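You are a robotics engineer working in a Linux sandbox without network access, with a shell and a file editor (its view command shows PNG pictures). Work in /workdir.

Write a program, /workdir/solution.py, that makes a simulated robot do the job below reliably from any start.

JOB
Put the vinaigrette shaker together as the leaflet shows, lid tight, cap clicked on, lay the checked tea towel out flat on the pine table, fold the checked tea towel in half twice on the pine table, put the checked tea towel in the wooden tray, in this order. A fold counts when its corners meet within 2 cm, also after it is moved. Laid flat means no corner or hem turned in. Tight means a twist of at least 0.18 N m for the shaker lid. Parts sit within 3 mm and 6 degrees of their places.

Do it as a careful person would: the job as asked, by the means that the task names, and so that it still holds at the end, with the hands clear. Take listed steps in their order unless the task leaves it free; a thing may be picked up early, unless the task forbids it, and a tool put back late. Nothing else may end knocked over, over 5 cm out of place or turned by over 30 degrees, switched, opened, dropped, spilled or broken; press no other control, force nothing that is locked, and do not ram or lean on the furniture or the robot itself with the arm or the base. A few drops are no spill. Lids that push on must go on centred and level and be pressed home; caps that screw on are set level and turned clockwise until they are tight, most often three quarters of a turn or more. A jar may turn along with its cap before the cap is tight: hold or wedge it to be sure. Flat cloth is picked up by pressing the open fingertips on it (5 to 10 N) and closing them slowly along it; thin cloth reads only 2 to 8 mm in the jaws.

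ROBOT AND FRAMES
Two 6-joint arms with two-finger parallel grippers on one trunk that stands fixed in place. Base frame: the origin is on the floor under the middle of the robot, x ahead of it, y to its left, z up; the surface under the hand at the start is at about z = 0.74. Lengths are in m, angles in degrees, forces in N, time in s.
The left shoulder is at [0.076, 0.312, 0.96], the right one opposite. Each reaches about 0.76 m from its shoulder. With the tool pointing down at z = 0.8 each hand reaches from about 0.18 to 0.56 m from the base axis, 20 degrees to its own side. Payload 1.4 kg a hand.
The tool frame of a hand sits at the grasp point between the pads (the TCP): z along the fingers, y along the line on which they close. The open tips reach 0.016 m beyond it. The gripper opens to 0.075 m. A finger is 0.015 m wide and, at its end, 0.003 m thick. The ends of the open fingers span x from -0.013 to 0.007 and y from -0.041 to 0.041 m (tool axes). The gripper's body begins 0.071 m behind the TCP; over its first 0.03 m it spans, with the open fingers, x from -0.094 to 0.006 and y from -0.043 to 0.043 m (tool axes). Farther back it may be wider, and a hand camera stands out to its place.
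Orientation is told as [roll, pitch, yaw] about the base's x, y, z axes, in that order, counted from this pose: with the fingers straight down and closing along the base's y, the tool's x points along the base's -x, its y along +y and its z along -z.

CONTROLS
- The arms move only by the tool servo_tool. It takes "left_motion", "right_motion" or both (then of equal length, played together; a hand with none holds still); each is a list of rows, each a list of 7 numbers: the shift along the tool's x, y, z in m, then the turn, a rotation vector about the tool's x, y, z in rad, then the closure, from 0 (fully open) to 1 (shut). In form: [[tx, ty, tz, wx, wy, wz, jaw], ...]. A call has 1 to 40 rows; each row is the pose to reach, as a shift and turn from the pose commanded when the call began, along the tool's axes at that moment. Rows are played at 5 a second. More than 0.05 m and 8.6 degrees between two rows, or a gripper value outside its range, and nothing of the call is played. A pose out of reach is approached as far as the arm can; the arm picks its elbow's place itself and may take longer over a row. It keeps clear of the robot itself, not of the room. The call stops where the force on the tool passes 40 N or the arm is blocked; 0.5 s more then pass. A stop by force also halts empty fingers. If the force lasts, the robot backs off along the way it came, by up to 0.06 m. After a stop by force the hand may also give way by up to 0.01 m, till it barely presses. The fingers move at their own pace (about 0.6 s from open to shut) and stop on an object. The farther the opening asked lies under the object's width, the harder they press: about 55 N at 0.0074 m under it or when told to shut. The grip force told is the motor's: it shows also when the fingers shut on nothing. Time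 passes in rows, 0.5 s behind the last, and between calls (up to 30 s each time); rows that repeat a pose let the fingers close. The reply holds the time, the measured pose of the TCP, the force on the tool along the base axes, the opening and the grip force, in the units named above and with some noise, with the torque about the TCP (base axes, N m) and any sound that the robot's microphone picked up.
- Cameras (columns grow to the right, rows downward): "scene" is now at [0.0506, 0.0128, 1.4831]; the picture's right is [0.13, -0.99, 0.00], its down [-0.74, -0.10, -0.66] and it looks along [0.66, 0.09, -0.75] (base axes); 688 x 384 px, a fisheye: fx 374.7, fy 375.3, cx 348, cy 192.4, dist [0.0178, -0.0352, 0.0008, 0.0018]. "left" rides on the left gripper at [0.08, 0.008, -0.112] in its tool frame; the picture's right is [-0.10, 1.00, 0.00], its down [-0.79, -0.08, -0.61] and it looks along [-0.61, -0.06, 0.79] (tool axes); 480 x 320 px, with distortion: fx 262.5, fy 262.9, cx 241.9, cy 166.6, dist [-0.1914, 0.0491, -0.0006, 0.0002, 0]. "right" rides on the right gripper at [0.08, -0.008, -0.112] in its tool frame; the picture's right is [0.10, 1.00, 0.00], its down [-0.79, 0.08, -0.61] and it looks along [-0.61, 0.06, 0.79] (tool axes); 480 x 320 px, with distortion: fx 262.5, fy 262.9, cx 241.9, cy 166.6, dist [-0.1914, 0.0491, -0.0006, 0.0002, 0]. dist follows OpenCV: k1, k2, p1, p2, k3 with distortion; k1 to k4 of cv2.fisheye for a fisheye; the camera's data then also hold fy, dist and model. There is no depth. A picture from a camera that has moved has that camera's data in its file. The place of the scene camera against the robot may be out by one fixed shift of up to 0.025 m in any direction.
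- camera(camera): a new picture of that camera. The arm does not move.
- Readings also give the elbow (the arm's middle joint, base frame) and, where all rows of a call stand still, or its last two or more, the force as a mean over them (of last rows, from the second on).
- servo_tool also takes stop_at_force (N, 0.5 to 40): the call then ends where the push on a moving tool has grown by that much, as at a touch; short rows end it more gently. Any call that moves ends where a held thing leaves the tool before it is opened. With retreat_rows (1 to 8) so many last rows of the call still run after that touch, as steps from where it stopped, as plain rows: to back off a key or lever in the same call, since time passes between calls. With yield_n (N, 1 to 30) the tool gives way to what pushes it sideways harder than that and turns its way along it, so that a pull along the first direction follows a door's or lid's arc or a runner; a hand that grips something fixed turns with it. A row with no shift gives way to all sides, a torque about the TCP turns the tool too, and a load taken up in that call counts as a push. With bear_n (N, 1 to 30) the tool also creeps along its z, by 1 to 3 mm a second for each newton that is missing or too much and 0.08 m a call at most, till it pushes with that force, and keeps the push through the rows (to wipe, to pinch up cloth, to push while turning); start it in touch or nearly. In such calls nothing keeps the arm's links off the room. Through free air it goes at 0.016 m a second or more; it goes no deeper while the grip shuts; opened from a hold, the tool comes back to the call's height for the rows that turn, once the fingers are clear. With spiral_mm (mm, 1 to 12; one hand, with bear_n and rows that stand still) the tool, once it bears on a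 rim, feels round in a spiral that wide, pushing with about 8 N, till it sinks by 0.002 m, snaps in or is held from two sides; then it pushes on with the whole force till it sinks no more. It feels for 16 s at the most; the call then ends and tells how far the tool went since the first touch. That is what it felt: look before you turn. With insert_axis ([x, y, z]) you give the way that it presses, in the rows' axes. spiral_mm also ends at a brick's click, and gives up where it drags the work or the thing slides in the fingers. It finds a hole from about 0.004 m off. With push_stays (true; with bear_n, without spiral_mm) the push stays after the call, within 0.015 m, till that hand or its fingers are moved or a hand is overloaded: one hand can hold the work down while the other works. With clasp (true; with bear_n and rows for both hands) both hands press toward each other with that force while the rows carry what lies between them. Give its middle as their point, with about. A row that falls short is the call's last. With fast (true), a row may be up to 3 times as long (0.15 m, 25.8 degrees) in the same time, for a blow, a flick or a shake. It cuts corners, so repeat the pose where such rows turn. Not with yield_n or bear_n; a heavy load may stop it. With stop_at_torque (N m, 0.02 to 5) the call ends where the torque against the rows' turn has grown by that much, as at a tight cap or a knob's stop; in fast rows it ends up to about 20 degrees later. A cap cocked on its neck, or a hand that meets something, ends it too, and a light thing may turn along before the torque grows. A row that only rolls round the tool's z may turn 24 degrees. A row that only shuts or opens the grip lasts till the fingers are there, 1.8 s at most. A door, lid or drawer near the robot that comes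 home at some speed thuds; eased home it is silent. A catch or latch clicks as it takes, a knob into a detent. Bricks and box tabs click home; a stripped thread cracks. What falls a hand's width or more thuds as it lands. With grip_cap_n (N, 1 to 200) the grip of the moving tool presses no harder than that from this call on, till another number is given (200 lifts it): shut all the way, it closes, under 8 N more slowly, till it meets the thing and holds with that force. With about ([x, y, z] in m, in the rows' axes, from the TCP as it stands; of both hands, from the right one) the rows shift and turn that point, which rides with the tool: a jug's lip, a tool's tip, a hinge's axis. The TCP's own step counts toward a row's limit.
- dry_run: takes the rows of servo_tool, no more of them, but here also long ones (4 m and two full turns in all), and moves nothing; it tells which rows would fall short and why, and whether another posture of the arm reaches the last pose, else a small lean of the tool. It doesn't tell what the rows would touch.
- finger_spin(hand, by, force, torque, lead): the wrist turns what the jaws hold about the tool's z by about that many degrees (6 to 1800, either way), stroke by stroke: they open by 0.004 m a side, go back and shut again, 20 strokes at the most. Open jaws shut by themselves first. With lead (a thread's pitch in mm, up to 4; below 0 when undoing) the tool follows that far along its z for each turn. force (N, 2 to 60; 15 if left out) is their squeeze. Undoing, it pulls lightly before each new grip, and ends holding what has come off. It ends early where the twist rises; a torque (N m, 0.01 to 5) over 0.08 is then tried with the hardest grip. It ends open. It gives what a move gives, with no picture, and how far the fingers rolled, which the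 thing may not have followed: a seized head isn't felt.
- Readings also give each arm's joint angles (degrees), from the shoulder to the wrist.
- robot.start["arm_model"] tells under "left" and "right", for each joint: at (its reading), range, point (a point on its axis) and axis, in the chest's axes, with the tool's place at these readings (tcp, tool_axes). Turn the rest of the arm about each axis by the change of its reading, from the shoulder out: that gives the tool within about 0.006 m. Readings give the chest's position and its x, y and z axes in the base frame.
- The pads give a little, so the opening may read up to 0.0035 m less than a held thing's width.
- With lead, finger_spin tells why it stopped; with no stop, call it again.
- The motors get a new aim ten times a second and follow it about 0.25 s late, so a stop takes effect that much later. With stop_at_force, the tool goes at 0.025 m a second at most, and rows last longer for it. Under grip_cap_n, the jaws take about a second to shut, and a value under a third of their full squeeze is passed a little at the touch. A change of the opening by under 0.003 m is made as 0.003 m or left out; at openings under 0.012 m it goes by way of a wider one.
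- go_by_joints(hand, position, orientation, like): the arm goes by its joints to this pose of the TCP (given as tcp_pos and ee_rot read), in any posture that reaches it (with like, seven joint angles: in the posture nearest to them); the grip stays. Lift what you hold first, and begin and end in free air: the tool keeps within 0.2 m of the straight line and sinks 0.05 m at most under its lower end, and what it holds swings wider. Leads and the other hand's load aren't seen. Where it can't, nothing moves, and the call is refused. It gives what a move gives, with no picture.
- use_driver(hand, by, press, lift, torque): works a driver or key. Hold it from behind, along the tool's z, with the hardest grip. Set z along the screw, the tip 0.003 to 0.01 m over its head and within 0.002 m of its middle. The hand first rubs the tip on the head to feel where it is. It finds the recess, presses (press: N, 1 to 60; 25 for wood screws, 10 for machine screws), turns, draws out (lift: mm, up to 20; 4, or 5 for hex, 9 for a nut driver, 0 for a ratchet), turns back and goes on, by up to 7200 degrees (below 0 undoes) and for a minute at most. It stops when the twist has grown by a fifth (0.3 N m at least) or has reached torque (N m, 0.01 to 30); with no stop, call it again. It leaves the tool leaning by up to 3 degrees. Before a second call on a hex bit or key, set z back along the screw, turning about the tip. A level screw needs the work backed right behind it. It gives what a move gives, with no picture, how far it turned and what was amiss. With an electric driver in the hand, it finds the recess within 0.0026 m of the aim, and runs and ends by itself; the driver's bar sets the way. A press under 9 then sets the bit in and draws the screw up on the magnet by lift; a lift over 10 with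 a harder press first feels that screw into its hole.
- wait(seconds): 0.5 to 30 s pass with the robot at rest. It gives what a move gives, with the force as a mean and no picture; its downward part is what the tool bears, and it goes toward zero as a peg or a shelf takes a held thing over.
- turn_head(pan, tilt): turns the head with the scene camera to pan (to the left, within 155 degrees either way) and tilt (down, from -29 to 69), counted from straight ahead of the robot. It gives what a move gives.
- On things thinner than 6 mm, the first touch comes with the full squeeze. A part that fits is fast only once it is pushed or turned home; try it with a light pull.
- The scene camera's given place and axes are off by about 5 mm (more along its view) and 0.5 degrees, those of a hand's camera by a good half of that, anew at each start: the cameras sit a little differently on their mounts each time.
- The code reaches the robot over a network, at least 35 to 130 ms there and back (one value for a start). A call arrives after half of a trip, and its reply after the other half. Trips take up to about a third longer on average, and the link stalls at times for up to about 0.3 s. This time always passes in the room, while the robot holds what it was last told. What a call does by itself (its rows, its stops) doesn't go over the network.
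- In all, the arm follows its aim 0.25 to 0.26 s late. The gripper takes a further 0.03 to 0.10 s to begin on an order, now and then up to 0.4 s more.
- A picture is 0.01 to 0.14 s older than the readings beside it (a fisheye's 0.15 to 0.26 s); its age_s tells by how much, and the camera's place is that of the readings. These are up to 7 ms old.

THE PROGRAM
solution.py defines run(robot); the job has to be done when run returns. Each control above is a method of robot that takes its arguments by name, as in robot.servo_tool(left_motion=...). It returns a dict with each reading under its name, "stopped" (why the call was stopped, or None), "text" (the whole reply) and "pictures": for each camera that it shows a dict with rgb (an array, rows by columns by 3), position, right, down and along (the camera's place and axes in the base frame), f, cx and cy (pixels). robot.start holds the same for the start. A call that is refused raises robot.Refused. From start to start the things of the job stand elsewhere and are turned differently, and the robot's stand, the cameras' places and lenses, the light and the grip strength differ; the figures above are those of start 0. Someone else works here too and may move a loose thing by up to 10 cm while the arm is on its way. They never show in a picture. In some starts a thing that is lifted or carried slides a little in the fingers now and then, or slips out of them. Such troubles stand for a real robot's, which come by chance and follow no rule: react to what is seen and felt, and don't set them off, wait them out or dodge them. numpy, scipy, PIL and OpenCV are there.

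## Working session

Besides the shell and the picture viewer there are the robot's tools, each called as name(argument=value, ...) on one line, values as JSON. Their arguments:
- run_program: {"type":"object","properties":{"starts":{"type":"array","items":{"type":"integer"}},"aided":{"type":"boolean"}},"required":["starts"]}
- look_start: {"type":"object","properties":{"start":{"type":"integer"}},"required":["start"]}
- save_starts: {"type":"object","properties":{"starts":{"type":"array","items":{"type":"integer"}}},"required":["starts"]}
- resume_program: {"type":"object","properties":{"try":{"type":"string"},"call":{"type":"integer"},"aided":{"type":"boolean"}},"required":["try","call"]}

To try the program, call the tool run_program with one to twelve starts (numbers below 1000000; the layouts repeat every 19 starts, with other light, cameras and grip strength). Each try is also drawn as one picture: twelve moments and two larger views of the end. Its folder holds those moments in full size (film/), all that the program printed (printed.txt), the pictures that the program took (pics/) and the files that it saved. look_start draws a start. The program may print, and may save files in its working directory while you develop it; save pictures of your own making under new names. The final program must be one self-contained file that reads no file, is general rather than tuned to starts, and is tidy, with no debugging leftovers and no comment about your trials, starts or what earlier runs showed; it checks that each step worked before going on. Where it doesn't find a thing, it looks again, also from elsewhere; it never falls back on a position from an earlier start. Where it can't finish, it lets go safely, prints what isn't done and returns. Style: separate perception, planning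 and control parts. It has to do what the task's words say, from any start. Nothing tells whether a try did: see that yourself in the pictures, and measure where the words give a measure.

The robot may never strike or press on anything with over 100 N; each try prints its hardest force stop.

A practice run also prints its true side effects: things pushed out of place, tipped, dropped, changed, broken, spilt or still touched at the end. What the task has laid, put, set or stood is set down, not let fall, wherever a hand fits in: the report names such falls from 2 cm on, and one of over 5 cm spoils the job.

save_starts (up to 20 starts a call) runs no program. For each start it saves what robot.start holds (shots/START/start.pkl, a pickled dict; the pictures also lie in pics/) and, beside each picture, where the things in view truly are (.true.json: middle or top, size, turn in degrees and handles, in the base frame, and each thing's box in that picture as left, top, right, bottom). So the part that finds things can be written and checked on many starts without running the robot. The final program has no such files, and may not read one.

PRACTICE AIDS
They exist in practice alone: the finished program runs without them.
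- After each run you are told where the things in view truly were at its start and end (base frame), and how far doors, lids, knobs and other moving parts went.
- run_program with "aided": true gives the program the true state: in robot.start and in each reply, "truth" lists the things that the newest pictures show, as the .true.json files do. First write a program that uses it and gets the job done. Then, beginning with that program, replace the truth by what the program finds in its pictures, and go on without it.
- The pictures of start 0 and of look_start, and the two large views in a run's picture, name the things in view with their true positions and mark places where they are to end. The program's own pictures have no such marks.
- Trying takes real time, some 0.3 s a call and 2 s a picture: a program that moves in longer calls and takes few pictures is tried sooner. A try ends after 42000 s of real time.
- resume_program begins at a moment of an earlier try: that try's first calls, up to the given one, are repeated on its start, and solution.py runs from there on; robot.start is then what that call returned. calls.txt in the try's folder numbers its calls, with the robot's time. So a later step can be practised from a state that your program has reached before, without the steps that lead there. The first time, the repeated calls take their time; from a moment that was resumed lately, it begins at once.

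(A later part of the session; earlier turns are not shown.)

```bash
cd /workdir/dev; cat src/23_layout.py dbg.py build.py env.py ed.py tr.sh v5.py v6.py fake.py a.py
```

```text
def largest_piece(mask, weight=None):
    labels, count = ndimage.label(mask)
    if not count:
        return mask
    return labels == 1 + np.argmax(ndimage.sum(mask if weight is None else weight, labels, range(1, count + 1)))


def convex_hull(mask):
    hull = np.zeros(mask.shape, np.uint8)
    if mask.any():
        cv2.fillConvexPoly(hull, cv2.convexHull(cv2.findNonZero(mask.astype(np.uint8))), 1)
    return hull > 0


def towel_mask(view, grid, white_ground, board=None, z=TABLE + 0.002):
    """The cells that the towel covers.

    Over `white_ground` only its red tells it from the rest; over the cells of the `board`, its warmer white too.
    """
    colours, reach = Colours(view), round(0.016 / grid.cell)
    lit = view.from_above((colours.brightness > 0.2).astype(np.float32), grid, z) > 0.9
    cloth, red, blue = (view.from_above(cue, grid, z) for cue in (colours.cloth, colours.red, colours.blue))
    checks = lit & (cloth > 0.55) & (red > 0.075)
    body = grown(grown(checks, reach), -reach)
    body = largest_piece(grown(grown(body, -1), 1))
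    if board is not None and (board & lit & ~grown(body, reach)).sum() > 50 and body.any():
        levels = np.median(blue[board & lit & ~grown(body, reach)]), np.percentile(blue[body], 90)
        white_ground = white_ground & ~(board & (blue < np.mean(levels)) & (levels[0] > levels[1] + 0.07))
    mask = body | lit & (cloth > 0.55) & (red > -0.06) & grown(body, 2 * reach) & ~white_ground
    return ndimage.binary_fill_holes(largest_piece(grown(grown(mask, -2), 2) | body, body))


class Layout:
    """What stays put on the table, as maps on the WORKTOP grid."""

    def __init__(self, view, board, tray):
        self.board, self.tray = board, tray
        colours, points = Colours(view), WORKTOP.points(TABLE)
        cloth = view.from_above(colours.cloth, WORKTOP)
        lit = view.from_above(colours.brightness, WORKTOP) > 0.35
        pine = grown(grown(lit & (cloth < 0.45), -3), 3)
        rows = pine[(points[:, 0, 0] > 0.2) & (points[:, 0, 0] < 0.6)].mean(0) > 0.15
        self.table = convex_hull(np.tile(rows, (len(points), 1)))
        on_board = board.distance(points) < 0.008
        towel = towel_mask(view, WORKTOP, on_board | (points[..., 0] > 0.6))
        paper = grown(grown(lit & (cloth > 0.7) & self.table & (points[..., 0] > 0.56) & ~grown(towel, 1), -9), 9)
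        self.leaflet = convex_hull(largest_piece(paper)) if paper.sum() > 300 else points[..., 0] > 0.62
        self.leaflet = convex_hull(self.leaflet | np.roll(self.leaflet, 2, 0) & (points[..., 0] > 0.6))
        self.heap = towel_mask(view, WORKTOP, np.ones(WORKTOP.shape, bool))
        self.bare = self.table & ~self.leaflet & (tray.distance(points) > 0)
        self.bare[[0, -1]] = self.bare[:, [0, -1]] = False
        self.heights = np.maximum.reduce([
            BOARD_HEIGHT * (board.distance(points) < 0),
            TRAY_HEIGHT * (abs(tray.distance(points) + 0.003) < 0.008),
            np.minimum(3.2 * WORKTOP.cell * ndimage.distance_transform_edt(self.leaflet) + 0.03, 0.27) * self.leaflet])

    @staticmethod
    def at(points, image):
        """The values of a WORKTOP map under these points."""
        cells = np.moveaxis(WORKTOP.cells(points), -1, 0)
        return ndimage.map_coordinates(image.astype(np.float32), cells, order=0, mode="nearest")

    def towel(self, view, grid):
        points = grid.points(0)
        edge = self.board.distance(points)
        white = (edge < 0.005) | (self.at(points, grown(self.leaflet, 1) | ~self.table) > 0)
        return towel_mask(view, grid, white, edge < -0.004)

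import pickle, time, zlib, base64, traceback
np.set_printoptions(precision=3, suppress=True, linewidth=200)
LOG = {'calls': [], 'views': [], 'lines': [], 'states': {}, 'data': []}
TRUTH = {}
CALL0 = [0]
def ncall(): return CALL0[0] + len(LOG['calls'])
def trace(*a, level=1):
    s = f'[{ncall()}] ' + ' '.join(f'{x:.4g}' if isinstance(x, (float, np.floating)) else str(x).replace('np.float64', '') for x in a)
    LOG['lines'].append(s)
    if level == 0: print(s)
    if level == 2 and a[0] != 'settle': LOG['lines'].pop()
def trace_view(v): v.call = ncall(); v.truth = dict(TRUTH); LOG['views'].append(v)
def keep(name, *a): LOG['data'].append((ncall(), name, a))
KNOWN = {h + x for h in ('left', 'right') for x in ['_tcp_pos', '_ee_rot', '_force', '_torque', '_opening', '_grip_force', '_joint angles', '_elbow', '_mean force', " joints allow a turn about the tool's z of"]} | {'time', 'chest position', 'chest axes', 'head pan, tilt'}
class Spy:
    def __init__(s, robot):
        s.robot = robot; s.start = robot.start; s.Refused = robot.Refused; s.note(robot.start); s.t0 = time.time()
    def note(s, r):
        for t in r.get('truth') or []: TRUTH[t['name']] = t
    def __getattr__(s, name):
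        def f(**a):
            r = getattr(s.robot, name)(**a); s.note(r)
            LOG['calls'].append((name, a, {k: v for k, v in r.items() if k != 'pictures'}))
            extra = [l for l in r['text'].split('\n') if l.split(':')[0] not in KNOWN and not l.startswith('stops so far')]
            if extra and name != 'camera': trace('   >', ' | '.join(extra)[:300])
            return r
        return f
def plain(o):
    if isinstance(o, Kind): return ("@kind", o.name)
    if isinstance(o, (Pose, View, Slab, Arm, Chain)) or hasattr(o, '__dataclass_fields__') or type(o).__name__ in ('Scene', 'World', 'Layout'):
        return ('@', type(o).__name__, {k: plain(v) for k, v in o.__dict__.items()})
    if isinstance(o, dict): return {plain(k) if isinstance(k, Kind) else k: plain(v) for k, v in o.items()}
    if isinstance(o, list): return [plain(v) for v in o]
    if isinstance(o, tuple): return tuple(plain(v) for v in o)
    return o
def unplain(o):
    if isinstance(o, tuple) and len(o) == 2 and isinstance(o[0], str) and o[0] == "@kind": return KINDS[o[1]]
    if isinstance(o, tuple) and len(o) == 3 and isinstance(o[0], str) and o[0] == '@':
        x = object.__new__(globals()[o[1]]); x.__dict__.update({k: unplain(v) for k, v in o[2].items()}); return x
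    if isinstance(o, dict): return {unplain(k): unplain(v) for k, v in o.items()}
    if isinstance(o, list): return [unplain(v) for v in o]
    if isinstance(o, tuple): return tuple(unplain(v) for v in o)
    return o
def checkpoint(name, rig, extra=None):
    LOG['states'][name] = (ncall(), pickle.dumps(plain((rig.arms, rig.scene_error, extra)))); trace('checkpoint', name)
def restore(robot, blob):
    n, s = pickle.loads(zlib.decompress(base64.b64decode(blob))); CALL0[0] = n
    rig = object.__new__(Rig); rig.robot = robot; rig.sounds = []
    rig.arms, rig.scene_error, extra = unplain(pickle.loads(s)); rig.left, rig.right = rig.arms; RIG[0] = rig
    return rig, extra
def save_log(robot):
    open('trace.txt', 'w').write('\n'.join(LOG['lines']) + '\n')
    pickle.dump(plain(LOG), open('log.pkl', 'wb')); print('real', round(time.time() - robot.t0), 'calls', ncall())
def debug_run(robot, body):
    robot = Spy(robot)
    try: body(robot)
    except Exception: trace(traceback.format_exc()[-900:], level=0)
    finally: save_log(robot)
def load_log(name): return unplain(pickle.load(open(f'/workdir/runs/{name}/log.pkl', 'rb')))

TNAMES = {'shaker': 'shaker lid', 'bottle with the strainer': 'strainer insert', 'bottle': 'vinaigrette shaker', 'strainer': 'strainer insert', 'lid': 'shaker lid', 'cap': 'spout cap'}
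def verdict(part):
    t = TRUTH.get(TNAMES[part.kind.name])
    return '' if not t else f"err {(((part.at(0.122) if part.kind is SHAKER else part.at(0.119) if part.kind is OPEN_SHAKER else part.middle) - t['centre']) * 1000).round(1)} t{part.tilt:.0f}/{t['tilt']}"
def truths(*names):
    return ' '.join(f"{n}{TRUTH[TNAMES[n]]['centre']}t{TRUTH[TNAMES[n]]['tilt']}y{TRUTH[TNAMES[n]]['yaw']:.0f}" for n in names or list(TNAMES)[2:] if TNAMES[n] in TRUTH)
KINDS = {k.name: k for k in (BOTTLE, STRAINER, LID, CAP, SHAKER, OPEN_SHAKER)}
def towel_truth(corner=None):
    t = TRUTH.get('checked tea towel')
    if not t: return ''
    c = np.array(t['own_corners'])
    if corner is None: return f"open {t['lies_open']} top {t['top_z']} " + ' '.join(str(x) for x in c)
    k = norm((c - corner.tip)[:, :2]).argmin()
    return f'c{k} err {((corner.tip - c[k]) * 1000).round(0)}'
def towel_held(arm):
    RIG[0].look(arm); t = TRUTH.get('checked tea towel')
    if not t: return ''
    d = np.array(t['own_corners']) - arm.pose.to_base(TIPS); k = norm(d).argmin()
    return f'holds c{k} at {(d[k] * 1000).round(0)}'
RIG = [None]
"""build.py final | build.py EXPERIMENT.py [try checkpoint]"""
import sys, glob, pickle, zlib, base64
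def source(debug):
    s = ''.join(open(f).read() for f in sorted(glob.glob('/workdir/dev/src/*.py')))
    if debug: return s + open('/workdir/dev/dbg.py').read()
    return ''.join(l for l in s.splitlines(True) if '#DBG' not in l)
if __name__ == '__main__':
    if sys.argv[1] == 'final': s = source(False)
    else:
        s = source(True)
        if len(sys.argv) > 2:
            st = pickle.load(open(f'/workdir/runs/{sys.argv[2]}/log.pkl', 'rb'))['states'][sys.argv[3]]
            s += f'\nBLOB = {base64.b64encode(zlib.compress(pickle.dumps(st)))!r}\n'; print('resume', sys.argv[2], 'call', st[0])
        s += '\n' + open(sys.argv[1]).read() + '\ndef run(robot): debug_run(robot, body)\n'
    compile(s, 'solution.py', 'exec'); open('/workdir/solution.py', 'w').write(s)
import sys; sys.path.insert(0,'/workdir/dev')
import build, mont, glob, json
open('/tmp/sol_dev.py','w').write(build.source(True)); sys.path.insert(0,'/tmp')
from sol_dev import *
import sol_dev
def show(ims,cols=2,scale=1.0,out='/workdir/view/a.png'): mont.mont([np.ascontiguousarray(i) for i in ims],out,cols,scale)
def sub(f,a,b,n=1):
    f='/workdir/dev/src/'+f if '/' not in f else f
    s=open(f).read(); assert s.count(a)==n,(f,a,s.count(a)); open(f,'w').write(s.replace(a,b))
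def cut(f,a,b,new):
    """replace from start of a up to (not including) b; b=None: to the end"""
    f='/workdir/dev/src/'+f if '/' not in f else f
    s=open(f).read(); assert s.count(a)==1,(f,a,s.count(a)); i=s.index(a); j=len(s) if b is None else s.index(b,i+len(a)); open(f,'w').write(s[:i]+new+s[j:])
#!/bin/bash
# compact trace
python3 - "$@" <<'P'
import sys,re
out=[]
for l in open(f'/workdir/runs/{sys.argv[1]}/trace.txt'):
    l=re.sub(r'\s+',' ',l.strip()).replace('[ ','[').replace(' ]',']').replace('array','')
    m=re.match(r'\[\d+\] settle \[\((.*)\)\]',l)
    if m:
        if out and out[-1].startswith('  s:'): out[-1]+=' '+m[1]
        else: out.append('  s: '+m[1])
    else: out.append(l)
a=int(sys.argv[2]) if len(sys.argv)>2 else 0; b=int(sys.argv[3]) if len(sys.argv)>3 else 10**6; n=0
for l in out:
    m=re.match(r'\[(\d+)\]',l); n=int(m[1]) if m else n
    if a<=n<=b: print(l[:260])
P
from env import *
def top(v,g=Grid((0.16,0.66),(-0.42,0.34),0.00125),marks=True,z=TABLE+0.002):
    im=np.ascontiguousarray(v.from_above(v.rgb,g,z)[::-1,::-1]); t=v.truth.get('checked tea towel')
    if t and marks:
        for k,c in enumerate(t['own_corners']):
            r,cc=g.cells(c); p=(int(g.shape[1]-1-cc),int(g.shape[0]-1-r)); cv2.circle(im,p,2,(0,0,255),-1); cv2.putText(im,str(k),(p[0]+4,p[1]-4),0,0.45,(0,0,255),1)
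    return im
if __name__=='__main__':
    ims=[]
    for a in sys.argv[1].split(','):
        r,c=a.split(':'); L=load_log(r)
        for k in c.split('+'):
            k=L['states'][k][0] if k in L['states'] else int(k)
            ims.append(top([v for v in L['views'] if v.call<=k and v.fisheye][-1]))
    show(ims,int(sys.argv[2]) if len(sys.argv)>2 else 3,float(sys.argv[3]) if len(sys.argv)>3 else 1)
from env import *
import sys
ims=[]
for r in sys.argv[1].split(','):
    L=load_log(r); a=L['states']['done'][0]+1
    vs=[v for v in L['views'] if v.call>=a and v.fisheye][int(sys.argv[2]):]; print(r,[v.call for v in vs]); ims.append([v.rgb[50:350,140:600] for v in vs])
n=int(sys.argv[3])
show([i for row in ims for i in (row+[np.zeros_like(row[0])]*n)[:n]],n,float(sys.argv[4]))
"""A kinematic stand-in that replays one scene picture, to catch plain errors in motion code."""
from env import *
class FakeRig(Rig):
    def __init__(s,run,cp='cal'):
        s.L=load_log(run); st=unplain(pickle.loads(s.L['states'][cp][1])); s.arms,s.scene_error,s.extra=st; s.left,s.right=s.arms; s.sounds=[]; s.rows=0; sol_dev.RIG[0]=s; s.views=[]; s.room=None; s.worst=1
    def _servo(s,arms,motions,options):
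        s.rows+=len(next(iter(motions.values())))
        for a in arms: a.q=a.goal.copy(); a.opening=max(a.gap,0.002); a.force=-a.load*1.2
        return False
    def play(s,tracks,**o):
        if s.room:
            for a,steps in tracks.items():
                for st in steps:
                    P=a.chain.true_pose(st.q,a.errors); c=s.room.distance(P.to_base(gripper_points(st.gap)))
                    if c<0.008: print('  close',a.name,P.p,round(c,3))
        return Rig.play(s,tracks,**o)
    def look(s,arm=None): return s.view
from fake import *
exec(open('x14.py').read())
for run in ('027_start40','027_start54','027_start48'):
    rig=FakeRig(run,'done'); layout,parts=rig.extra; job=TowelJob(rig,layout,parts.values()); job.parts=parts; rig.room=job.room; print(run,job.spread,room_beyond(layout,job.spread))
    rig.view=[v for v in rig.L['views'] if v.fisheye][-1]; sol_dev.TRUTH.update(rig.view.truth); S=job.spread
    class FC:
        contour=None
        def corner_near(s,g,w): return replace(g)
        def tip_toward(s,way,*a): return Corner(vec(0.55,-0.1,TABLE),-way) if way[0]>0.5 else Corner(vec(0.38,-0.1,TABLE),-way)
        def weave_at(s,c,k): return type('W',(),{'points':[0]*int(100+100*c.tip[1]*SG)})
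    sol_dev.Cloth=lambda *a: FC()
    for SG in (1,-1):
        job.take_ends(); job.take_flaps(*job.lay_doubled(0.46)); job.take_hem(*job.lay_doubled(0.52))
        st=job.stretch; job.stretch=lambda a,b,c,d=90:(st(a,b,0.48,d)); job.lay_from_hem(); del job.stretch
    print('rows',rig.rows,job.spread); S=job.spread
    fold1(job)
    for k in range(4):
        box=lambda job:Slab(S.at(-0.085,0)[:2],90+S.yaw,(0.48,0.175)); fold2(job,min(k,1))
        box=lambda job:Slab(S.at(-0.085,0.12 if k==0 else -0.05)[:2],90+S.yaw,(0.245,0.175)); stow(job,*[(1,-1),(1,-1),(0,-1),(0,1)][k])
```

```bash
cd /workdir/dev; python3 - <<'P'
s=open('x14.py').read()
s=s.replace("    checkpoint('far',rig,(job.layout,job.parts,S,near,far,list(job.grips.values())))\n","")
i=s.index('def body(robot)')
open('xf.py','w').write(s[:i])
open('x15.py','w').write(s[:i]+'''def body(robot):
    rig,(layout,parts,spread)=restore(robot,BLOB); job=TowelJob(rig,layout,parts.values()); job.parts=parts; job.spread=spread
    fold1(job); fold2(job,0); stow(job,1,-1)
''')
P
sed -i 's/traceback.format_exc()\[-900:\]/traceback.format_exc()[-350:]/' dbg.py
python3 build.py x15.py 030_start62 laid; cat src/52_shaker.py
```

```text
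resume 030_start62 call 379


def holds(arm, kind):
    return 1.6 * kind.radius - 0.003 < arm.opening < 2 * kind.radius + 0.004


class PartHandler:
    """Finds, carries and sets down the shaker's parts with the left hand."""

    def __init__(self, rig, layout, views):
        self.rig, self.arm, self.layout = rig, rig.left, layout
        self.parts = find_parts((BOTTLE, STRAINER, LID, CAP), views, layout)
        self.held = None

    def room(self, *without):
        return Room(self.layout, [part for kind, part in self.parts.items() if kind not in without])

    def shot(self):
        return Cues(self.rig.look(self.arm), self.layout)

    def shots_of(self, part):
        shots = []
        for pose in close_viewpoints(self.arm, part, self.room()):
            self.rig.travel(self.arm, pose, hold=3, gap=WIDEST)
            shots.append(self.shot())
        return shots

    def search(self, kind):
        """Looks for a part all over the table, then from other places."""
        views = []
        for wide in (False, True):
            for pose in search_viewpoints(self.arm, self.layout.board, wide):
                self.rig.travel(self.arm, pose, hold=3)
                views.append(self.rig.look(self.arm))
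            park(self.rig, self.arm)
            views.append(self.rig.look())
            others = [part for part in self.parts.values() if part.pose.p[2] < TABLE + 0.05]
            found = find_parts([kind], views, self.layout, others)
            if found:
                return found[kind]
        raise Trouble(f"the {kind.name} is not to be found")

    def locate(self, kind):
        """Measures a loose part from close by, and searches for it if it is not where it was."""
        for _ in range(3):
            part = self.parts.pop(kind, None) or self.search(kind)
            part, support = fit_either_way(part, self.shots_of(part), self.layout.board)
            trace("located", kind.name, support, part.middle, part.tilt, verdict(part))  #DBG
            if support > kind.doubt:
                self.parts[kind] = part
                return part
        raise Trouble(f"the {kind.name} cannot be made out")

    def grasp(self, kind, pose):
        """Takes hold of a part with the tool at this pose, after a last look at it."""
        rig, arm, part = self.rig, self.arm, self.parts[kind]
        if pose is None:
            raise Trouble(f"there is no way to take the {kind.name}")
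        rig.travel(arm, pose.raised(0.04), hold=3, gap=gap_for(kind))
        spread = vec(4, 4, 4 if part.tilt > 60 else 2 if kind is SHAKER else 0.5, 1, 1)
        seen, support = fit_part(part, [self.shot()], spread, (8, 5, 3, 2))
        shift = at_height(seen.middle - part.middle, 0)
        trace("last look", support, (seen.middle - part.middle) * 1000)  #DBG
        if support < 0.7 * kind.doubt or norm(shift) > 0.01:
            raise Trouble(f"the {kind.name} is no longer where it was")
        pose = pose.shifted(shift)
        rig.straight({arm: pose.raised(0.006)}, pace=0.012)
        rig.settle({arm: pose.raised(0.006)}, within=0.0025)
        rig.straight({arm: pose}, least=3)
        grip = arm.pose.inverse().then(part.pose.shifted(shift))
        rig.grip([arm], 0, hold=7, grip_cap_n=GRASPS[kind].force)
        trace("gripped", arm.opening, (arm.pose.p - pose.p) * 1000)  #DBG
        if not holds(arm, kind):
            self.let_go(kind)
            raise Trouble(f"the {kind.name} is not in the fingers as it should be")
        self.held = Part(kind, centred(grip, kind))
        del self.parts[kind]

    def pick(self, kind, pose):
        self.grasp(kind, pose)
        self.rig.straight({self.arm: self.arm.target.raised(0.04)}, pace=0.012)

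    def in_hand(self, hand=None):
        return Part(self.held.kind, (hand or self.arm.pose).then(self.held.pose))

    def measure_held(self, shot):
        """Brings the place of the held part in the fingers up to date."""
        part = self.in_hand(shot.view.hand)
        seen, support = fit_held(part, shot)
        trace("held", support, shot.view.hand.to_local(seen.middle) * 1000, angle_between(seen.axis, part.axis), verdict(seen))  #DBG
        if support > 0.7 * part.kind.doubt:
            self.held = Part(part.kind, shot.view.hand.inverse().then(seen.pose))

    def carry(self, goal, target=None, roll=None):
        """Brings the held part over its goal, which lies on the part `target` if one is given.

        Looks at both there and returns the tool's pose that sets it down.
        """
        kind, room = self.held.kind, self.room(target.kind) if target else self.room()
        for rise in (0.06 if target else 0.03, None):
            pose = plan_placing(self.arm, self.held.pose, goal, room, roll)
            if pose is None:
                raise Trouble(f"there is no way to set the {kind.name} down")
            if rise is None:
                return pose
            roll = self.arm.joints_for(pose)[5]
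            self.rig.travel(self.arm, overhead(self.arm, pose, pose.p[2] + rise), hold=3)
            shot = self.shot()
            self.measure_held(shot)
            if target:
                shot.hide(self.in_hand(shot.view.hand))
                seen, support = fit_part(target, [shot], vec(3, 3, 0.3, 0.1, 0.1), (8, 5, 3, 2))
                shift = at_height(seen.middle - target.middle, 0)
                trace("target", support, shift * 1000, verdict(seen))  #DBG
                if support < 0.6 * target.kind.doubt or norm(shift) > 0.01:
                    raise Trouble(f"the {target.kind.name} is no longer where it was")
                goal = Part(kind, goal.pose.shifted(shift))

    def lower(self, pose, force, above=0.012):
        """Goes down through a pose till the tool bears on something. Returns its height over the pose."""
        rig, arm = self.rig, self.arm
        rig.straight({arm: pose.raised(above)}, pace=0.012)
        rig.settle({arm: pose.raised(above)})
        for height in np.arange(above - 0.004, -0.02, -0.004):
            rig.straight({arm: pose.raised(height)}, pace=0.004, free=False)
            if arm.force[2] > force:
                break
        trace("lowered", (arm.pose.p - pose.p) * 1000, arm.force)  #DBG
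        return arm.pose.p[2] - pose.p[2]

    def push(self, force):
        """Presses straight down from where the tool bears."""
        arm = self.arm
        here = arm.target.raised(arm.pose.p[2] - arm.target.p[2]) if not arm.load.any() else arm.target
        self.rig.follow({arm: [here]}, push=-UP * force, least=4)
        trace("pushed", (arm.pose.p - here.p) * 1000, arm.force)  #DBG

    def slip_on(self, pose, above):
        """Lowers the held part over a neck; where it catches on the rim, tries a little aside."""
        for ahead, aside in ((0, 0), (1, 0), (-1, 0), (0, 1), (0, -1)):
            shift = at_height(pose.R @ vec(ahead, aside, 0), 0) * 0.0025
            if self.lower(pose.shifted(shift), 5, above) < 0.006:
                return
        raise Trouble(f"the {self.held.kind.name} catches on the rim")

    def let_go(self, kind):
        rig, arm = self.rig, self.arm
        if self.held:
            self.parts[kind], self.held = self.in_hand(), None
        rig.relax(arm)
        rig.grip([arm], gap_for(kind), rows=3)
        rig.straight({arm: leant_into_reach(arm, arm.target.backed(0.03).raised(0.015), 1) or arm.target}, pace=0.012)

    def put(self, goal):
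        """Sets the held part down on the table or the board."""
        self.lower(self.carry(goal), 4)
        self.let_go(goal.kind)
        self.parts[goal.kind] = goal


class ShakerJob(PartHandler):
    """Assembles the shaker; the right hand holds the bottle for the last twist."""

    TIGHT = 0.28

    def steps(self):
        return [("stand the bottle up", self.stand_bottle), ("put the strainer in", self.insert_strainer),
                ("put the lid on", self.start_lid), ("tighten the lid", self.tighten_lid),
                ("click the cap on", self.fit_cap)]

    def free_hands(self):
        """Sets down whatever is held, so that a step can be begun again."""
        rig, arm = self.rig, self.arm
        if rig.right.gap < WIDEST:
            self.release_bottle()
        if self.held and holds(arm, self.held.kind):
            rig.travel(arm, overhead(arm, arm.target))
            self.put(standing(self.held.kind, plan_site(arm, self.room(), self.in_hand())))
        self.held = None
        rig.grip([arm], WIDEST)
        rig.travel(arm, parking(arm))

    def stand_bottle(self):
        bottle = self.locate(BOTTLE)
        room = self.room(BOTTLE)
        site = plan_site(self.arm, room, bottle)
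        if bottle.tilt > 60 and plan_raising(self.arm, bottle, site, room) is None:
            grasp, pose = plan_relaying(self.arm, bottle, site, room) or (None, None)
            self.pick(BOTTLE, grasp)
            self.rig.travel(self.arm, pose.raised(0.03))
            self.lower(pose, 4)
            self.let_go(BOTTLE)
            bottle = self.locate(BOTTLE)
        if bottle.tilt > 5 or norm(bottle.pose.p - site) > 0.02:
            self.pick(BOTTLE, plan_raising(self.arm, bottle, site, room) if bottle.tilt > 60
                      else plan_grasp(self.arm, bottle, room))
            self.put(standing(BOTTLE, site))

    def base(self, kind):
        """The bottle with what is on it so far, freshly measured."""
        base = self.locate(kind)
        if base.tilt > 5:
            raise Trouble(f"the {kind.name} does not stand")
        return base

    def join(self, base, part, whole):
        """Takes note that a part has become one with its base."""
        del self.parts[base.kind], self.parts[part.kind]
        self.parts[whole] = standing(whole, at_height(part.pose.p, base.pose.p[2]))

    def bring(self, seat, target, roll=None):
        """Fetches a part and returns the tool's pose that seats it, with the part held over that."""
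        part = self.locate(seat.kind)
        self.pick(seat.kind, plan_grasp(self.arm, part, self.room(seat.kind)))
        return self.carry(seat, target, roll)

    def inspect(self, seat):
        """The part that was fitted to this seat, with how far it lies off: sideways and upward."""
        self.parts.pop(seat.kind, None)
        part, support = fit_part(seat, self.shots_of(seat), vec(6, 6, 5, 10, 10))
        offset = part.middle - seat.middle
        trace("inspected", seat.kind.name, support, offset * 1000, part.tilt, verdict(part))  #DBG
        if support < 0.85 * seat.kind.doubt:
            raise Trouble(f"the {seat.kind.name} is not on the shaker")
        self.parts[seat.kind] = part
        return part, norm(offset[:2]), offset[2]

    def press(self, part, force, gap):
        """Presses a fitted part with the fingertips, one of them on its higher side."""
        arm = self.arm
        out = arm.outward(part.top)
        yaw = out + wrap(bearing(part.axis) + 90 - out, 180) * (part.tilt > 3)
        pose = reaching(arm, part.top, yaw).backed(0.016)
        self.rig.travel(arm, pose.raised(0.025), gap=gap, grip_cap_n=10)
        self.lower(pose, 4)
        self.push(force)
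        self.rig.relax(arm)
        self.rig.straight({arm: pose.raised(0.03)}, pace=0.012)

    def press_home(self, seat, forces, gap):
        for force in (*forces, None):
            part, aside, above = self.inspect(seat)
            if aside < 0.004 and above < 0.0018 and part.tilt < 5:
                return part
            if force is None or aside > 0.01:
                raise Trouble(f"the {seat.kind.name} does not go home")
            self.press(part, force, gap)

    def insert_strainer(self):
        bottle = self.base(BOTTLE)
        seat = standing(STRAINER, bottle.at(STRAINER_SEAT))
        self.lower(self.bring(seat, bottle), 5, above=0.017)
        self.let_go(STRAINER)
        self.join(bottle, self.press_home(seat, (14, 20, 25), 0.026), OPEN_SHAKER)

    def run_down(self):
        """One stroke of the held lid, pressed so that the bottle does not turn along."""
        rig, arm = self.rig, self.arm
        self.push(18)
        z0 = arm.pose.p[2]  #DBG
        rig.follow({arm: screwing(arm, self.in_hand(arm.target).middle, 2 * STROKE) or [arm.target]}, push=-UP * 18)
        trace("stroke", (arm.pose.p[2] - z0) * 1000, arm.q[5], arm.force, arm.torque)  #DBG
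        self.let_go(self.held.kind)

    def start_lid(self):
        bottle = self.base(OPEN_SHAKER)
        seat = standing(LID, bottle.at(LID_SEAT + 1.5 * THREAD_PITCH))
        self.slip_on(self.bring(seat, bottle, -STROKE), 0.024)
        self.run_down()
        lid, _, above = self.inspect(seat)
        if above > 0.003 or lid.tilt > 6:
            raise Trouble("the lid sits cocked")
        self.join(bottle, lid, SHAKER)

    def take_by_lid(self):
        point = self.base(SHAKER).at(GRASPS[SHAKER].height + 0.002)
        self.grasp(SHAKER, screwing_grasp(self.arm, point))

    def tighten_lid(self):
        """Runs the lid down, then lifts the shaker to where the right hand can hold the bottle."""
        rig, left, right = self.rig, self.rig.left, self.rig.right
        self.take_by_lid()
        self.run_down()
        self.take_by_lid()
        rig.straight({left: left.target.raised(0.04)}, pace=0.012)
        rig.travel(left, screwing_grasp(left, MEETING))
        hold = bottle_hold(right, self.in_hand())
        rig.follow({right: [hold.backed(0.07).raised(0.06), hold.backed(0.07)]}, gap=WIDEST)
        rig.straight({right: hold}, pace=0.015)
        rig.grip([right], 0, hold=7, grip_cap_n=40)
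        trace("holding", right.opening, right.force, left.force, left.torque, right.torque)  #DBG
        if not holds(right, BOTTLE):
            raise Trouble("the right hand has not got hold of the bottle")
        tight = any(self.twist(regrip) for regrip in (False, True, True))
        self.release_bottle()
        self.put(standing(SHAKER, plan_stand(left, self.room())))
        if not tight:
            raise Trouble("the lid does not come tight")

    def twist(self, regrip):
        """Turns the lid in small steps against the right hand. Tells whether both felt it come tight."""
        rig, left, right = self.rig, self.rig.left, self.rig.right
        if regrip:
            rig.grip([left], WIDEST, rows=2)
            rig.follow({left: screwing(left, self.in_hand(left.target).middle, -STROKE - left.q[5])})
            rig.grip([left], 0, hold=7)
        idle = np.array([left.torque[2], -right.torque[2]])
        while poses := screwing(left, self.in_hand(left.target).middle, 5):
            rig.follow({left: poses}, free=False)
            twist = np.array([left.torque[2], -right.torque[2]]) - idle
            trace("twist", left.q[5], twist, level=1 if twist.max() > 0.15 else 2)  #DBG
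            if twist.min() > self.TIGHT:
                rig.follow({left: screwing(left, self.in_hand(left.target).middle, -4)}, free=False)
                return True
        return False

    def release_bottle(self):
        rig, right = self.rig, self.rig.right
        rig.grip([right], WIDEST, rows=3)
        rig.straight({right: right.target.backed(0.07)}, pace=0.015)
        rig.follow({right: [right.target.raised(0.06), parking(right)]})

    def fit_cap(self):
        shaker = self.base(SHAKER)
        seat = standing(CAP, shaker.at(CAP_SEAT))
        self.slip_on(self.bring(seat, shaker), 0.02)
        self.rig.sounds.clear()
        for force in (12, 18, 24, 30):
            clicked = self.clicked()
            self.push(force)
            if clicked:
                break
        self.let_go(CAP)
        cap, aside, above = self.inspect(seat)
        if aside < 0.004 and not self.clicked():
            self.press(cap, 33, 0.0)
            cap, aside, above = self.inspect(seat)
        if aside > 0.004 or above > 0.003 and not self.clicked():
            raise Trouble("the cap does not go home")
        self.join(shaker, cap, SHAKER)

    def clicked(self):
        return any("snap" in sound or "click" in sound for sound in self.rig.sounds)
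```

resume_program(try="030_start62", call=379, aided=true)

```text
start 62: the program ran to its end; ended at 962 s after 65 calls; force stops 0; side effects: none; picture: runs/031_start62/film.png
truly, at the start (base frame, m): vinaigrette shaker middle [0.567, 0.199, 0.767], turned 81.0 degrees; strainer insert middle [0.406, 0.342, 0.754], turned -126.0 degrees; shaker lid middle [0.308, 0.396, 0.764], turned -136.0 degrees; spout cap middle [0.326, 0.236, 0.755], turned -21.0 degrees; checked tea towel middle [0.373, -0.029, 0.764], its own corners [[0.402, -0.084, 0.741], [0.246, 0.004, 0.741], [0.295, -0.092, 0.743], [0.57, -0.007, 0.741]], 16% lying open; pine table top [0.535, -0.05, 0.74], turned -90.0 degrees; linen tray top [0.336, -0.437, 0.745], turned -99.0 degrees; prep board middle [0.36, 0.296, 0.743], turned -94.0 degrees
truly, at the end (base frame, m): vinaigrette shaker middle [0.387, 0.424, 0.8], turned 4.0 degrees; shaker lid middle [0.387, 0.424, 0.862], turned 98.0 degrees; spout cap middle [0.387, 0.424, 0.878], turned 9.0 degrees; checked tea towel middle [0.382, -0.459, 0.762], its own corners [[0.456, -0.477, 0.778], [0.407, -0.478, 0.754], [0.408, -0.427, 0.746], [0.504, -0.455, 0.741]], 22% lying open; pine table top [0.535, -0.05, 0.74], turned -90.0 degrees; linen tray top [0.336, -0.437, 0.745], turned -99.0 degrees; wooden tray middle [0.336, -0.437, 0.755], turned -99.0 degrees; prep board middle [0.36, 0.296, 0.743], turned -94.0 degrees
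[380] laid open 0.95 top 0.76 [ 0.231 -0.281  0.757] [0.252 0.201 0.742] [0.595 0.202 0.741] [ 0.566 -0.292  0.741] sides [483. 343. 495. 336.] diag [605. 585.]
[413] fold1 open 0.47 top 0.777 [ 0.244 -0.28   0.741] [0.268 0.213 0.741] [0.262 0.187 0.752] [ 0.239 -0.271  0.743] sides [494.  29. 459.  10.] diag [467. 485.] Slab(centre=array([ 0.295, -0.036]), yaw=88.5316390991211, size=(0.4916155934333801, 0.18283526599407196))
[427] fold2 open 0.22 top 0.784 [0.262 0.188 0.779] [0.263 0.193 0.741] [0.258 0.157 0.746] [0.264 0.199 0.747] sides [38. 37. 42. 34.] diag [45.  9.] Slab(centre=array([0.306, 0.11 ]), yaw=87.83355712890625, size=(0.25143733620643616, 0.19125258922576904))
[444] stowed open 0.22 top 0.804 [ 0.456 -0.477  0.778] [ 0.407 -0.478  0.754] [ 0.408 -0.427  0.746] [ 0.504 -0.455  0.741] sides [ 55.  52. 100.  64.] diag [ 76. 101.]
real 418 calls 444
```

```bash
cd /workdir/dev; ./tr.sh 031_start62; cat > v7.py <<'P'
from env import *
import sys
L=load_log(sys.argv[1]); a=int(sys.argv[2]) if len(sys.argv)>2 else 0; b=int(sys.argv[3]) if len(sys.argv)>3 else 9999
vs=[v for v in L['views'] if v.fisheye and a<=v.call<=b]; print([v.call for v in vs])
show([v.rgb[60:350,170:640] for v in vs],int(sys.argv[4]) if len(sys.argv)>4 else 3,float(sys.argv[5]) if len(sys.argv)>5 else 1.2)
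P
python3 v7.py 031_start62
```

```text
[380] laid open 0.95 top 0.76 [0.231 -0.281 0.757] [0.252 0.201 0.742] [0.595 0.202 0.741] [0.566 -0.292 0.741] sides [483. 343. 495. 336.] diag [605. 585.]
[382] corner left [0.249 0.2 0.74] (([0.662, -6.72 , 0.]), 100.92612765748108, 5.848891237198873) c1 err [-3. -8. -2.]
[385] corner left [0.594 0.195 0.74] (([-2.198, -0.16 , 0.]), 93.3119854213197, 1.8619016362039846) c2 err [-3. -7. -1.]
  s: 15.8 17.9 3.3 2.5
[391] pressed [-0.372 -0.686 -2.664] [0.59 -1.53 7.44] [0.138 0.27 -0.074]
[394] pinched 0.0024 41.05 holds c2 at [6. 6. -3.]
[396] corner right [0.237 -0.277 0.74] (([-1.458, -5.124, 0.]), 88.16338969721284, 9.379561061664573) c0 err [1. 1. -8.]
[399] corner right [0.569 -0.298 0.74] (([13.059, 17.957, 0.]), 83.08475981170263, 1.6908231345372207) c3 err [1. -6. -1.]
  s: 3.0 1.6
[403] pressed [-0.294 0.213 3.985] [1.41 0.09 11.99] [-0.323 -0.007 0.183]
[406] pinched 0.0016 -48.38 holds c3 at [2. -2. -7.]
[408] open 0.46 top 0.779 [0.244 -0.279 0.741] [0.268 0.213 0.741] [0.263 0.187 0.752] [0.249 -0.267 0.745] [([0.008, -0.012, 0.018]), ([0.012, 0.012, 0.015])]
[413] fold1 open 0.47 top 0.777 [0.244 -0.28 0.741] [0.268 0.213 0.741] [0.262 0.187 0.752] [0.239 -0.271 0.743] sides [494. 29. 459. 10.] diag [467. 485.] Slab(centre=([0.295, -0.036]), yaw=88.5316390991211, size=(0.4916155934333801, 0.18283526599407196))
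[413] checkpoint fold1
[413] across 0.012
  s: 0.6
[417] pressed [-2.447 -0.462 9.36] [0.03 -1.3 18.62] [-0.535 0.58 0.162]
[420] pinched 0.0028 -1.916 holds c0 at [-27. -21. -14.]
[422] open 0.22 top 0.781 [0.28 0.181 0.763] [0.262 0.193 0.741] [0.258 0.158 0.746] [0.264 0.198 0.745]
[427] fold2 open 0.22 top 0.784 [0.262 0.188 0.779] [0.263 0.193 0.741] [0.258 0.157 0.746] [0.264 0.199 0.747] sides [38. 37. 42. 34.] diag [45. 9.] Slab(centre=([0.306, 0.11]), yaw=87.83355712890625, size=(0.25143733620643616, 0.19125258922576904))
[427] checkpoint fold2
[427] across 0
  s: 1.5
[431] pressed [-2.128 -0.895 8.206] [-0.65 -1.66 11.72] [-0.329 -0.147 0.35]
[434] pinched 0.0066 -2.323 holds c2 at [-45. 151. -17.]
[437] hang open 0.1 top 1.064 [0.509 -0.492 0.803] [0.508 -0.466 0.849] [0.44 -0.412 0.746] [0.561 -0.467 0.741]
[439] open 0.22 top 0.804 [0.456 -0.477 0.778] [0.407 -0.478 0.754] [0.407 -0.427 0.746] [0.504 -0.455 0.741]
[444] stowed open 0.22 top 0.804 [0.456 -0.477 0.778] [0.407 -0.478 0.754] [0.408 -0.427 0.746] [0.504 -0.455 0.741] sides [55. 52. 100. 64.] diag [76. 101.]
[380, 408, 413, 422, 427, 437, 439, 444]
```

View /workdir/view/a.png

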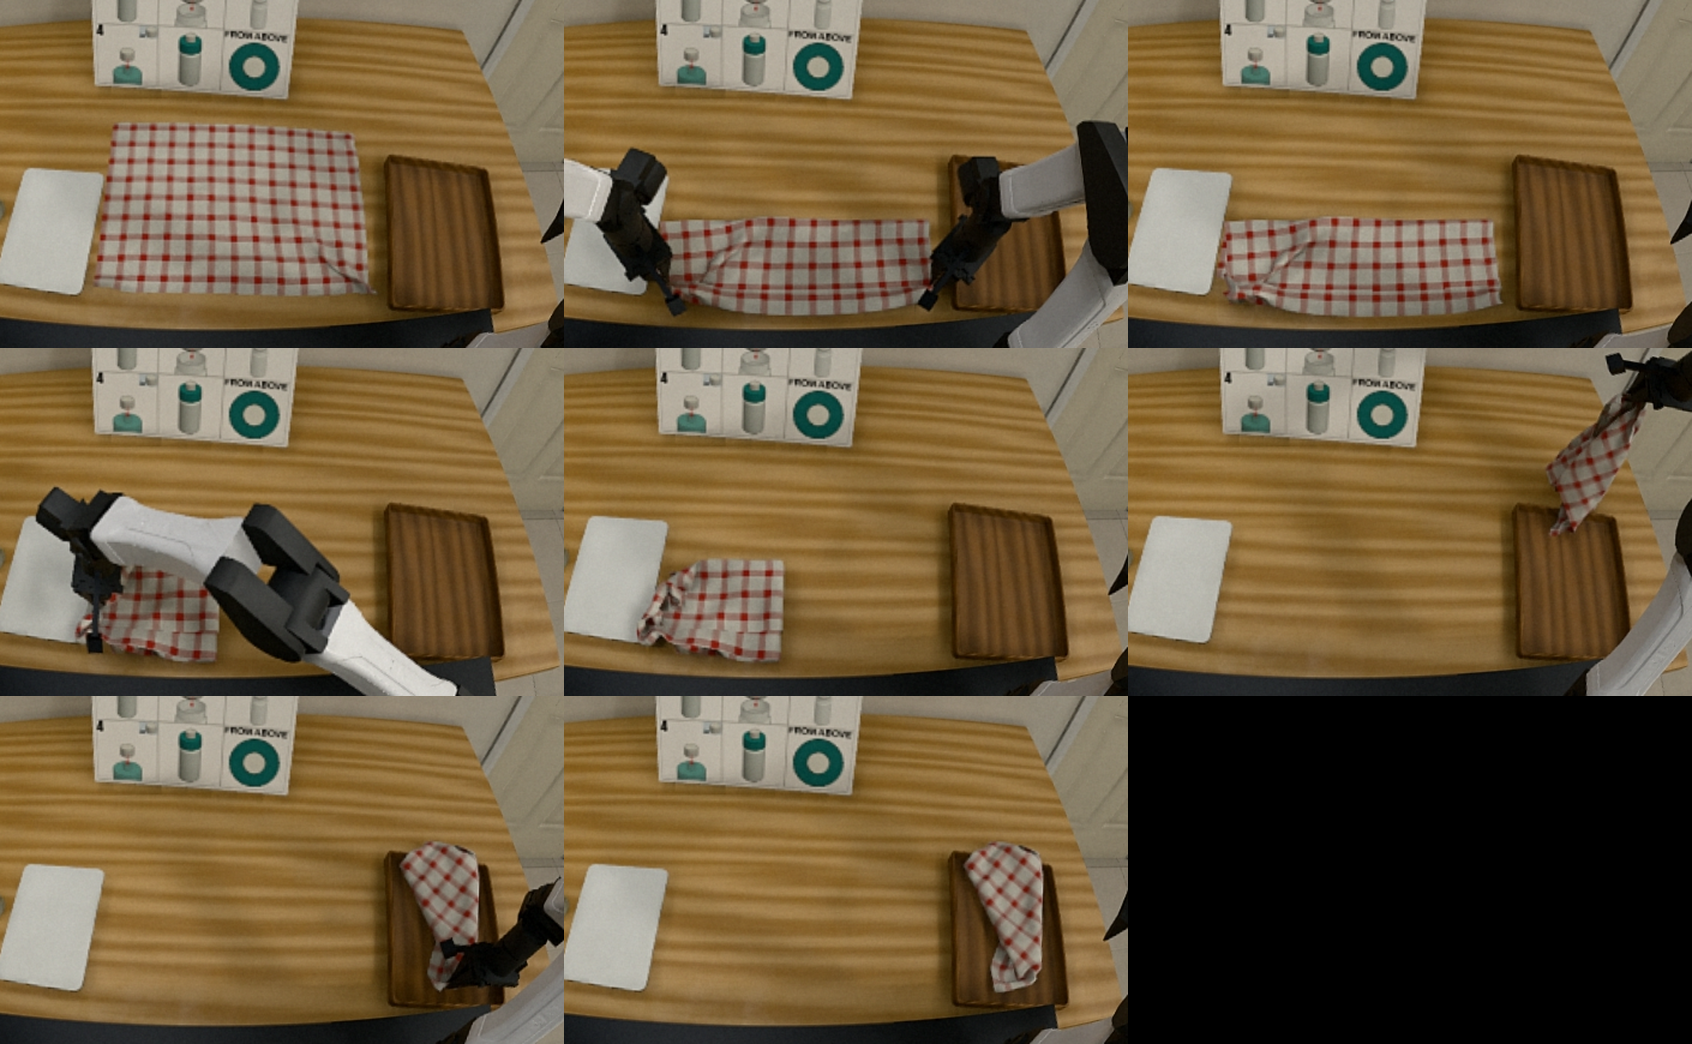

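```bash
cd /workdir; ls shots | tr '\n' ' '; python3 - <<'P'
import json,glob
t=json.load(open(glob.glob('shots/3/pics/*scene*.true.json')[0]))
for x in (t if isinstance(t,list) else t.get('things',t)):
    if any(k in x['name'] for k in ('tray','board','towel','leaf')): print(x)
rows=[]
for s in range(19):
    f=glob.glob(f'shots/{s}/pics/*scene*.true.json')
    if not f: continue
    t=json.load(open(f[0])); t=t if isinstance(t,list) else t['things']
    d={x['name']:x for x in t}
    g=lambda n:(lambda x:(x.get('centre') or x.get('top'),x.get('yaw')))(d[n]) if n in d else None
    print(s,g('wooden tray') or g('linen tray'),g('prep board'),[ (n,g(n)) for n in d if 'leaf' in n])
P
```

```text
0 1 10 11 12 13 14 15 16 17 18 2 3 4 5 6 7 8 9 {'name': 'checked tea towel', 'centre': [0.397, -0.12, 0.766], 'corners': [[0.29, -0.073, 0.772], [0.305, -0.171, 0.75], [0.595, -0.111, 0.741], [0.595, -0.096, 0.745]], 'top_z': 0.825, 'own_corners': [[0.423, -0.182, 0.741], [0.279, -0.088, 0.741], [0.319, -0.183, 0.746], [0.595, -0.111, 0.741]], 'lies_open': 0.15, 'box': [320, 177, 386, 302]}
{'name': 'linen tray', 'top': [0.35, -0.468, 0.745], 'size': [0.223, 0.293], 'yaw': -90.0}
{'name': 'prep board', 'centre': [0.355, 0.25, 0.743], 'size': [0.17, 0.24, 0.007], 'yaw': -90.0, 'tilt': 0, 'foot_top_z': [0.74, 0.747], 'box': [148, 251, 233, 362]}
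{'name': 'wooden tray', 'centre': [0.35, -0.468, 0.755], 'size': [0.235, 0.305, 0.03], 'yaw': -90.0, 'tilt': 0, 'foot_top_z': [0.74, 0.77], 'box': [434, 169, 553, 306]}
0 ([0.347, -0.467, 0.755], -91.0) ([0.355, 0.25, 0.743], -92.0) []
1 ([0.325, -0.437, 0.755], -100.0) ([0.402, 0.265, 0.743], -97.0) []
2 ([0.325, -0.364, 0.755], -98.0) ([0.36, 0.299, 0.743], -93.0) []
3 ([0.35, -0.468, 0.755], -90.0) ([0.355, 0.25, 0.743], -90.0) []
4 ([0.345, -0.468, 0.745], -90.0) ([0.355, 0.25, 0.743], -90.0) []
5 ([0.336, -0.437, 0.745], -99.0) ([0.36, 0.296, 0.743], -94.0) []
6 ([0.353, -0.488, 0.755], -108.0) ([0.346, 0.282, 0.743], -97.0) []
7 ([0.331, -0.417, 0.755], -102.0) ([0.312, 0.282, 0.743], -100.0) []
8 ([0.34, -0.494, 0.745], -97.0) ([0.362, 0.258, 0.743], -88.0) []
9 ([0.328, -0.369, 0.755], -92.0) ([0.355, 0.339, 0.743], -97.0) []
10 ([0.348, -0.493, 0.755], -86.0) ([0.355, 0.25, 0.743], -90.0) []
11 ([0.321, -0.473, 0.745], -95.0) ([0.355, 0.248, 0.743], -86.0) []
12 ([0.352, -0.455, 0.755], -83.0) ([0.36, 0.251, 0.743], -91.0) []
13 ([0.329, -0.378, 0.755], -81.0) ([0.355, 0.35, 0.743], -90.0) []
14 ([0.32, -0.508, 0.755], -90.0) ([0.362, 0.185, 0.743], -93.0) []
15 ([0.357, -0.484, 0.755], -79.0) ([0.344, 0.274, 0.743], -79.0) []
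16 ([0.335, -0.552, 0.755], -80.0) ([0.353, 0.152, 0.743], -91.0) []
17 ([0.349, -0.45, 0.755], -76.0) ([0.355, 0.25, 0.743], -90.0) []
18 ([0.344, -0.56, 0.755], -75.0) ([0.355, 0.15, 0.743], -90.0) []
```

```bash
cd /workdir/dev; cat > v8.py <<'P'
from env import *
import sys
L=load_log(sys.argv[1]); a=int(sys.argv[2]); b=int(sys.argv[3])
vs=[v for v in L['views'] if not v.fisheye and a<=v.call<=b]; print([v.call for v in vs])
show([v.rgb for v in vs],int(sys.argv[4]) if len(sys.argv)>4 else 3,float(sys.argv[5]) if len(sys.argv)>5 else 1)
P
python3 v8.py 031_start62 380 444 4 0.9; which gcc cc g++ clang tcc; python3 -c "import mujoco" ; python3 -c "import numba"
```

```text
[382, 385, 394, 396, 399, 406, 420, 434]which: no gcc in (/usr/local/sbin:/usr/local/bin:/usr/sbin:/usr/bin:/sbin:/bin)
which: no cc in (/usr/local/sbin:/usr/local/bin:/usr/sbin:/usr/bin:/sbin:/bin)
which: no g++ in (/usr/local/sbin:/usr/local/bin:/usr/sbin:/usr/bin:/sbin:/bin)
which: no clang in (/usr/local/sbin:/usr/local/bin:/usr/sbin:/usr/bin:/sbin:/bin)
which: no tcc in (/usr/local/sbin:/usr/local/bin:/usr/sbin:/usr/bin:/sbin:/bin)
Traceback (most recent call last):
  File "<string>", line 1, in <module>
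    import numba
ModuleNotFoundError: No module named 'numba'
```

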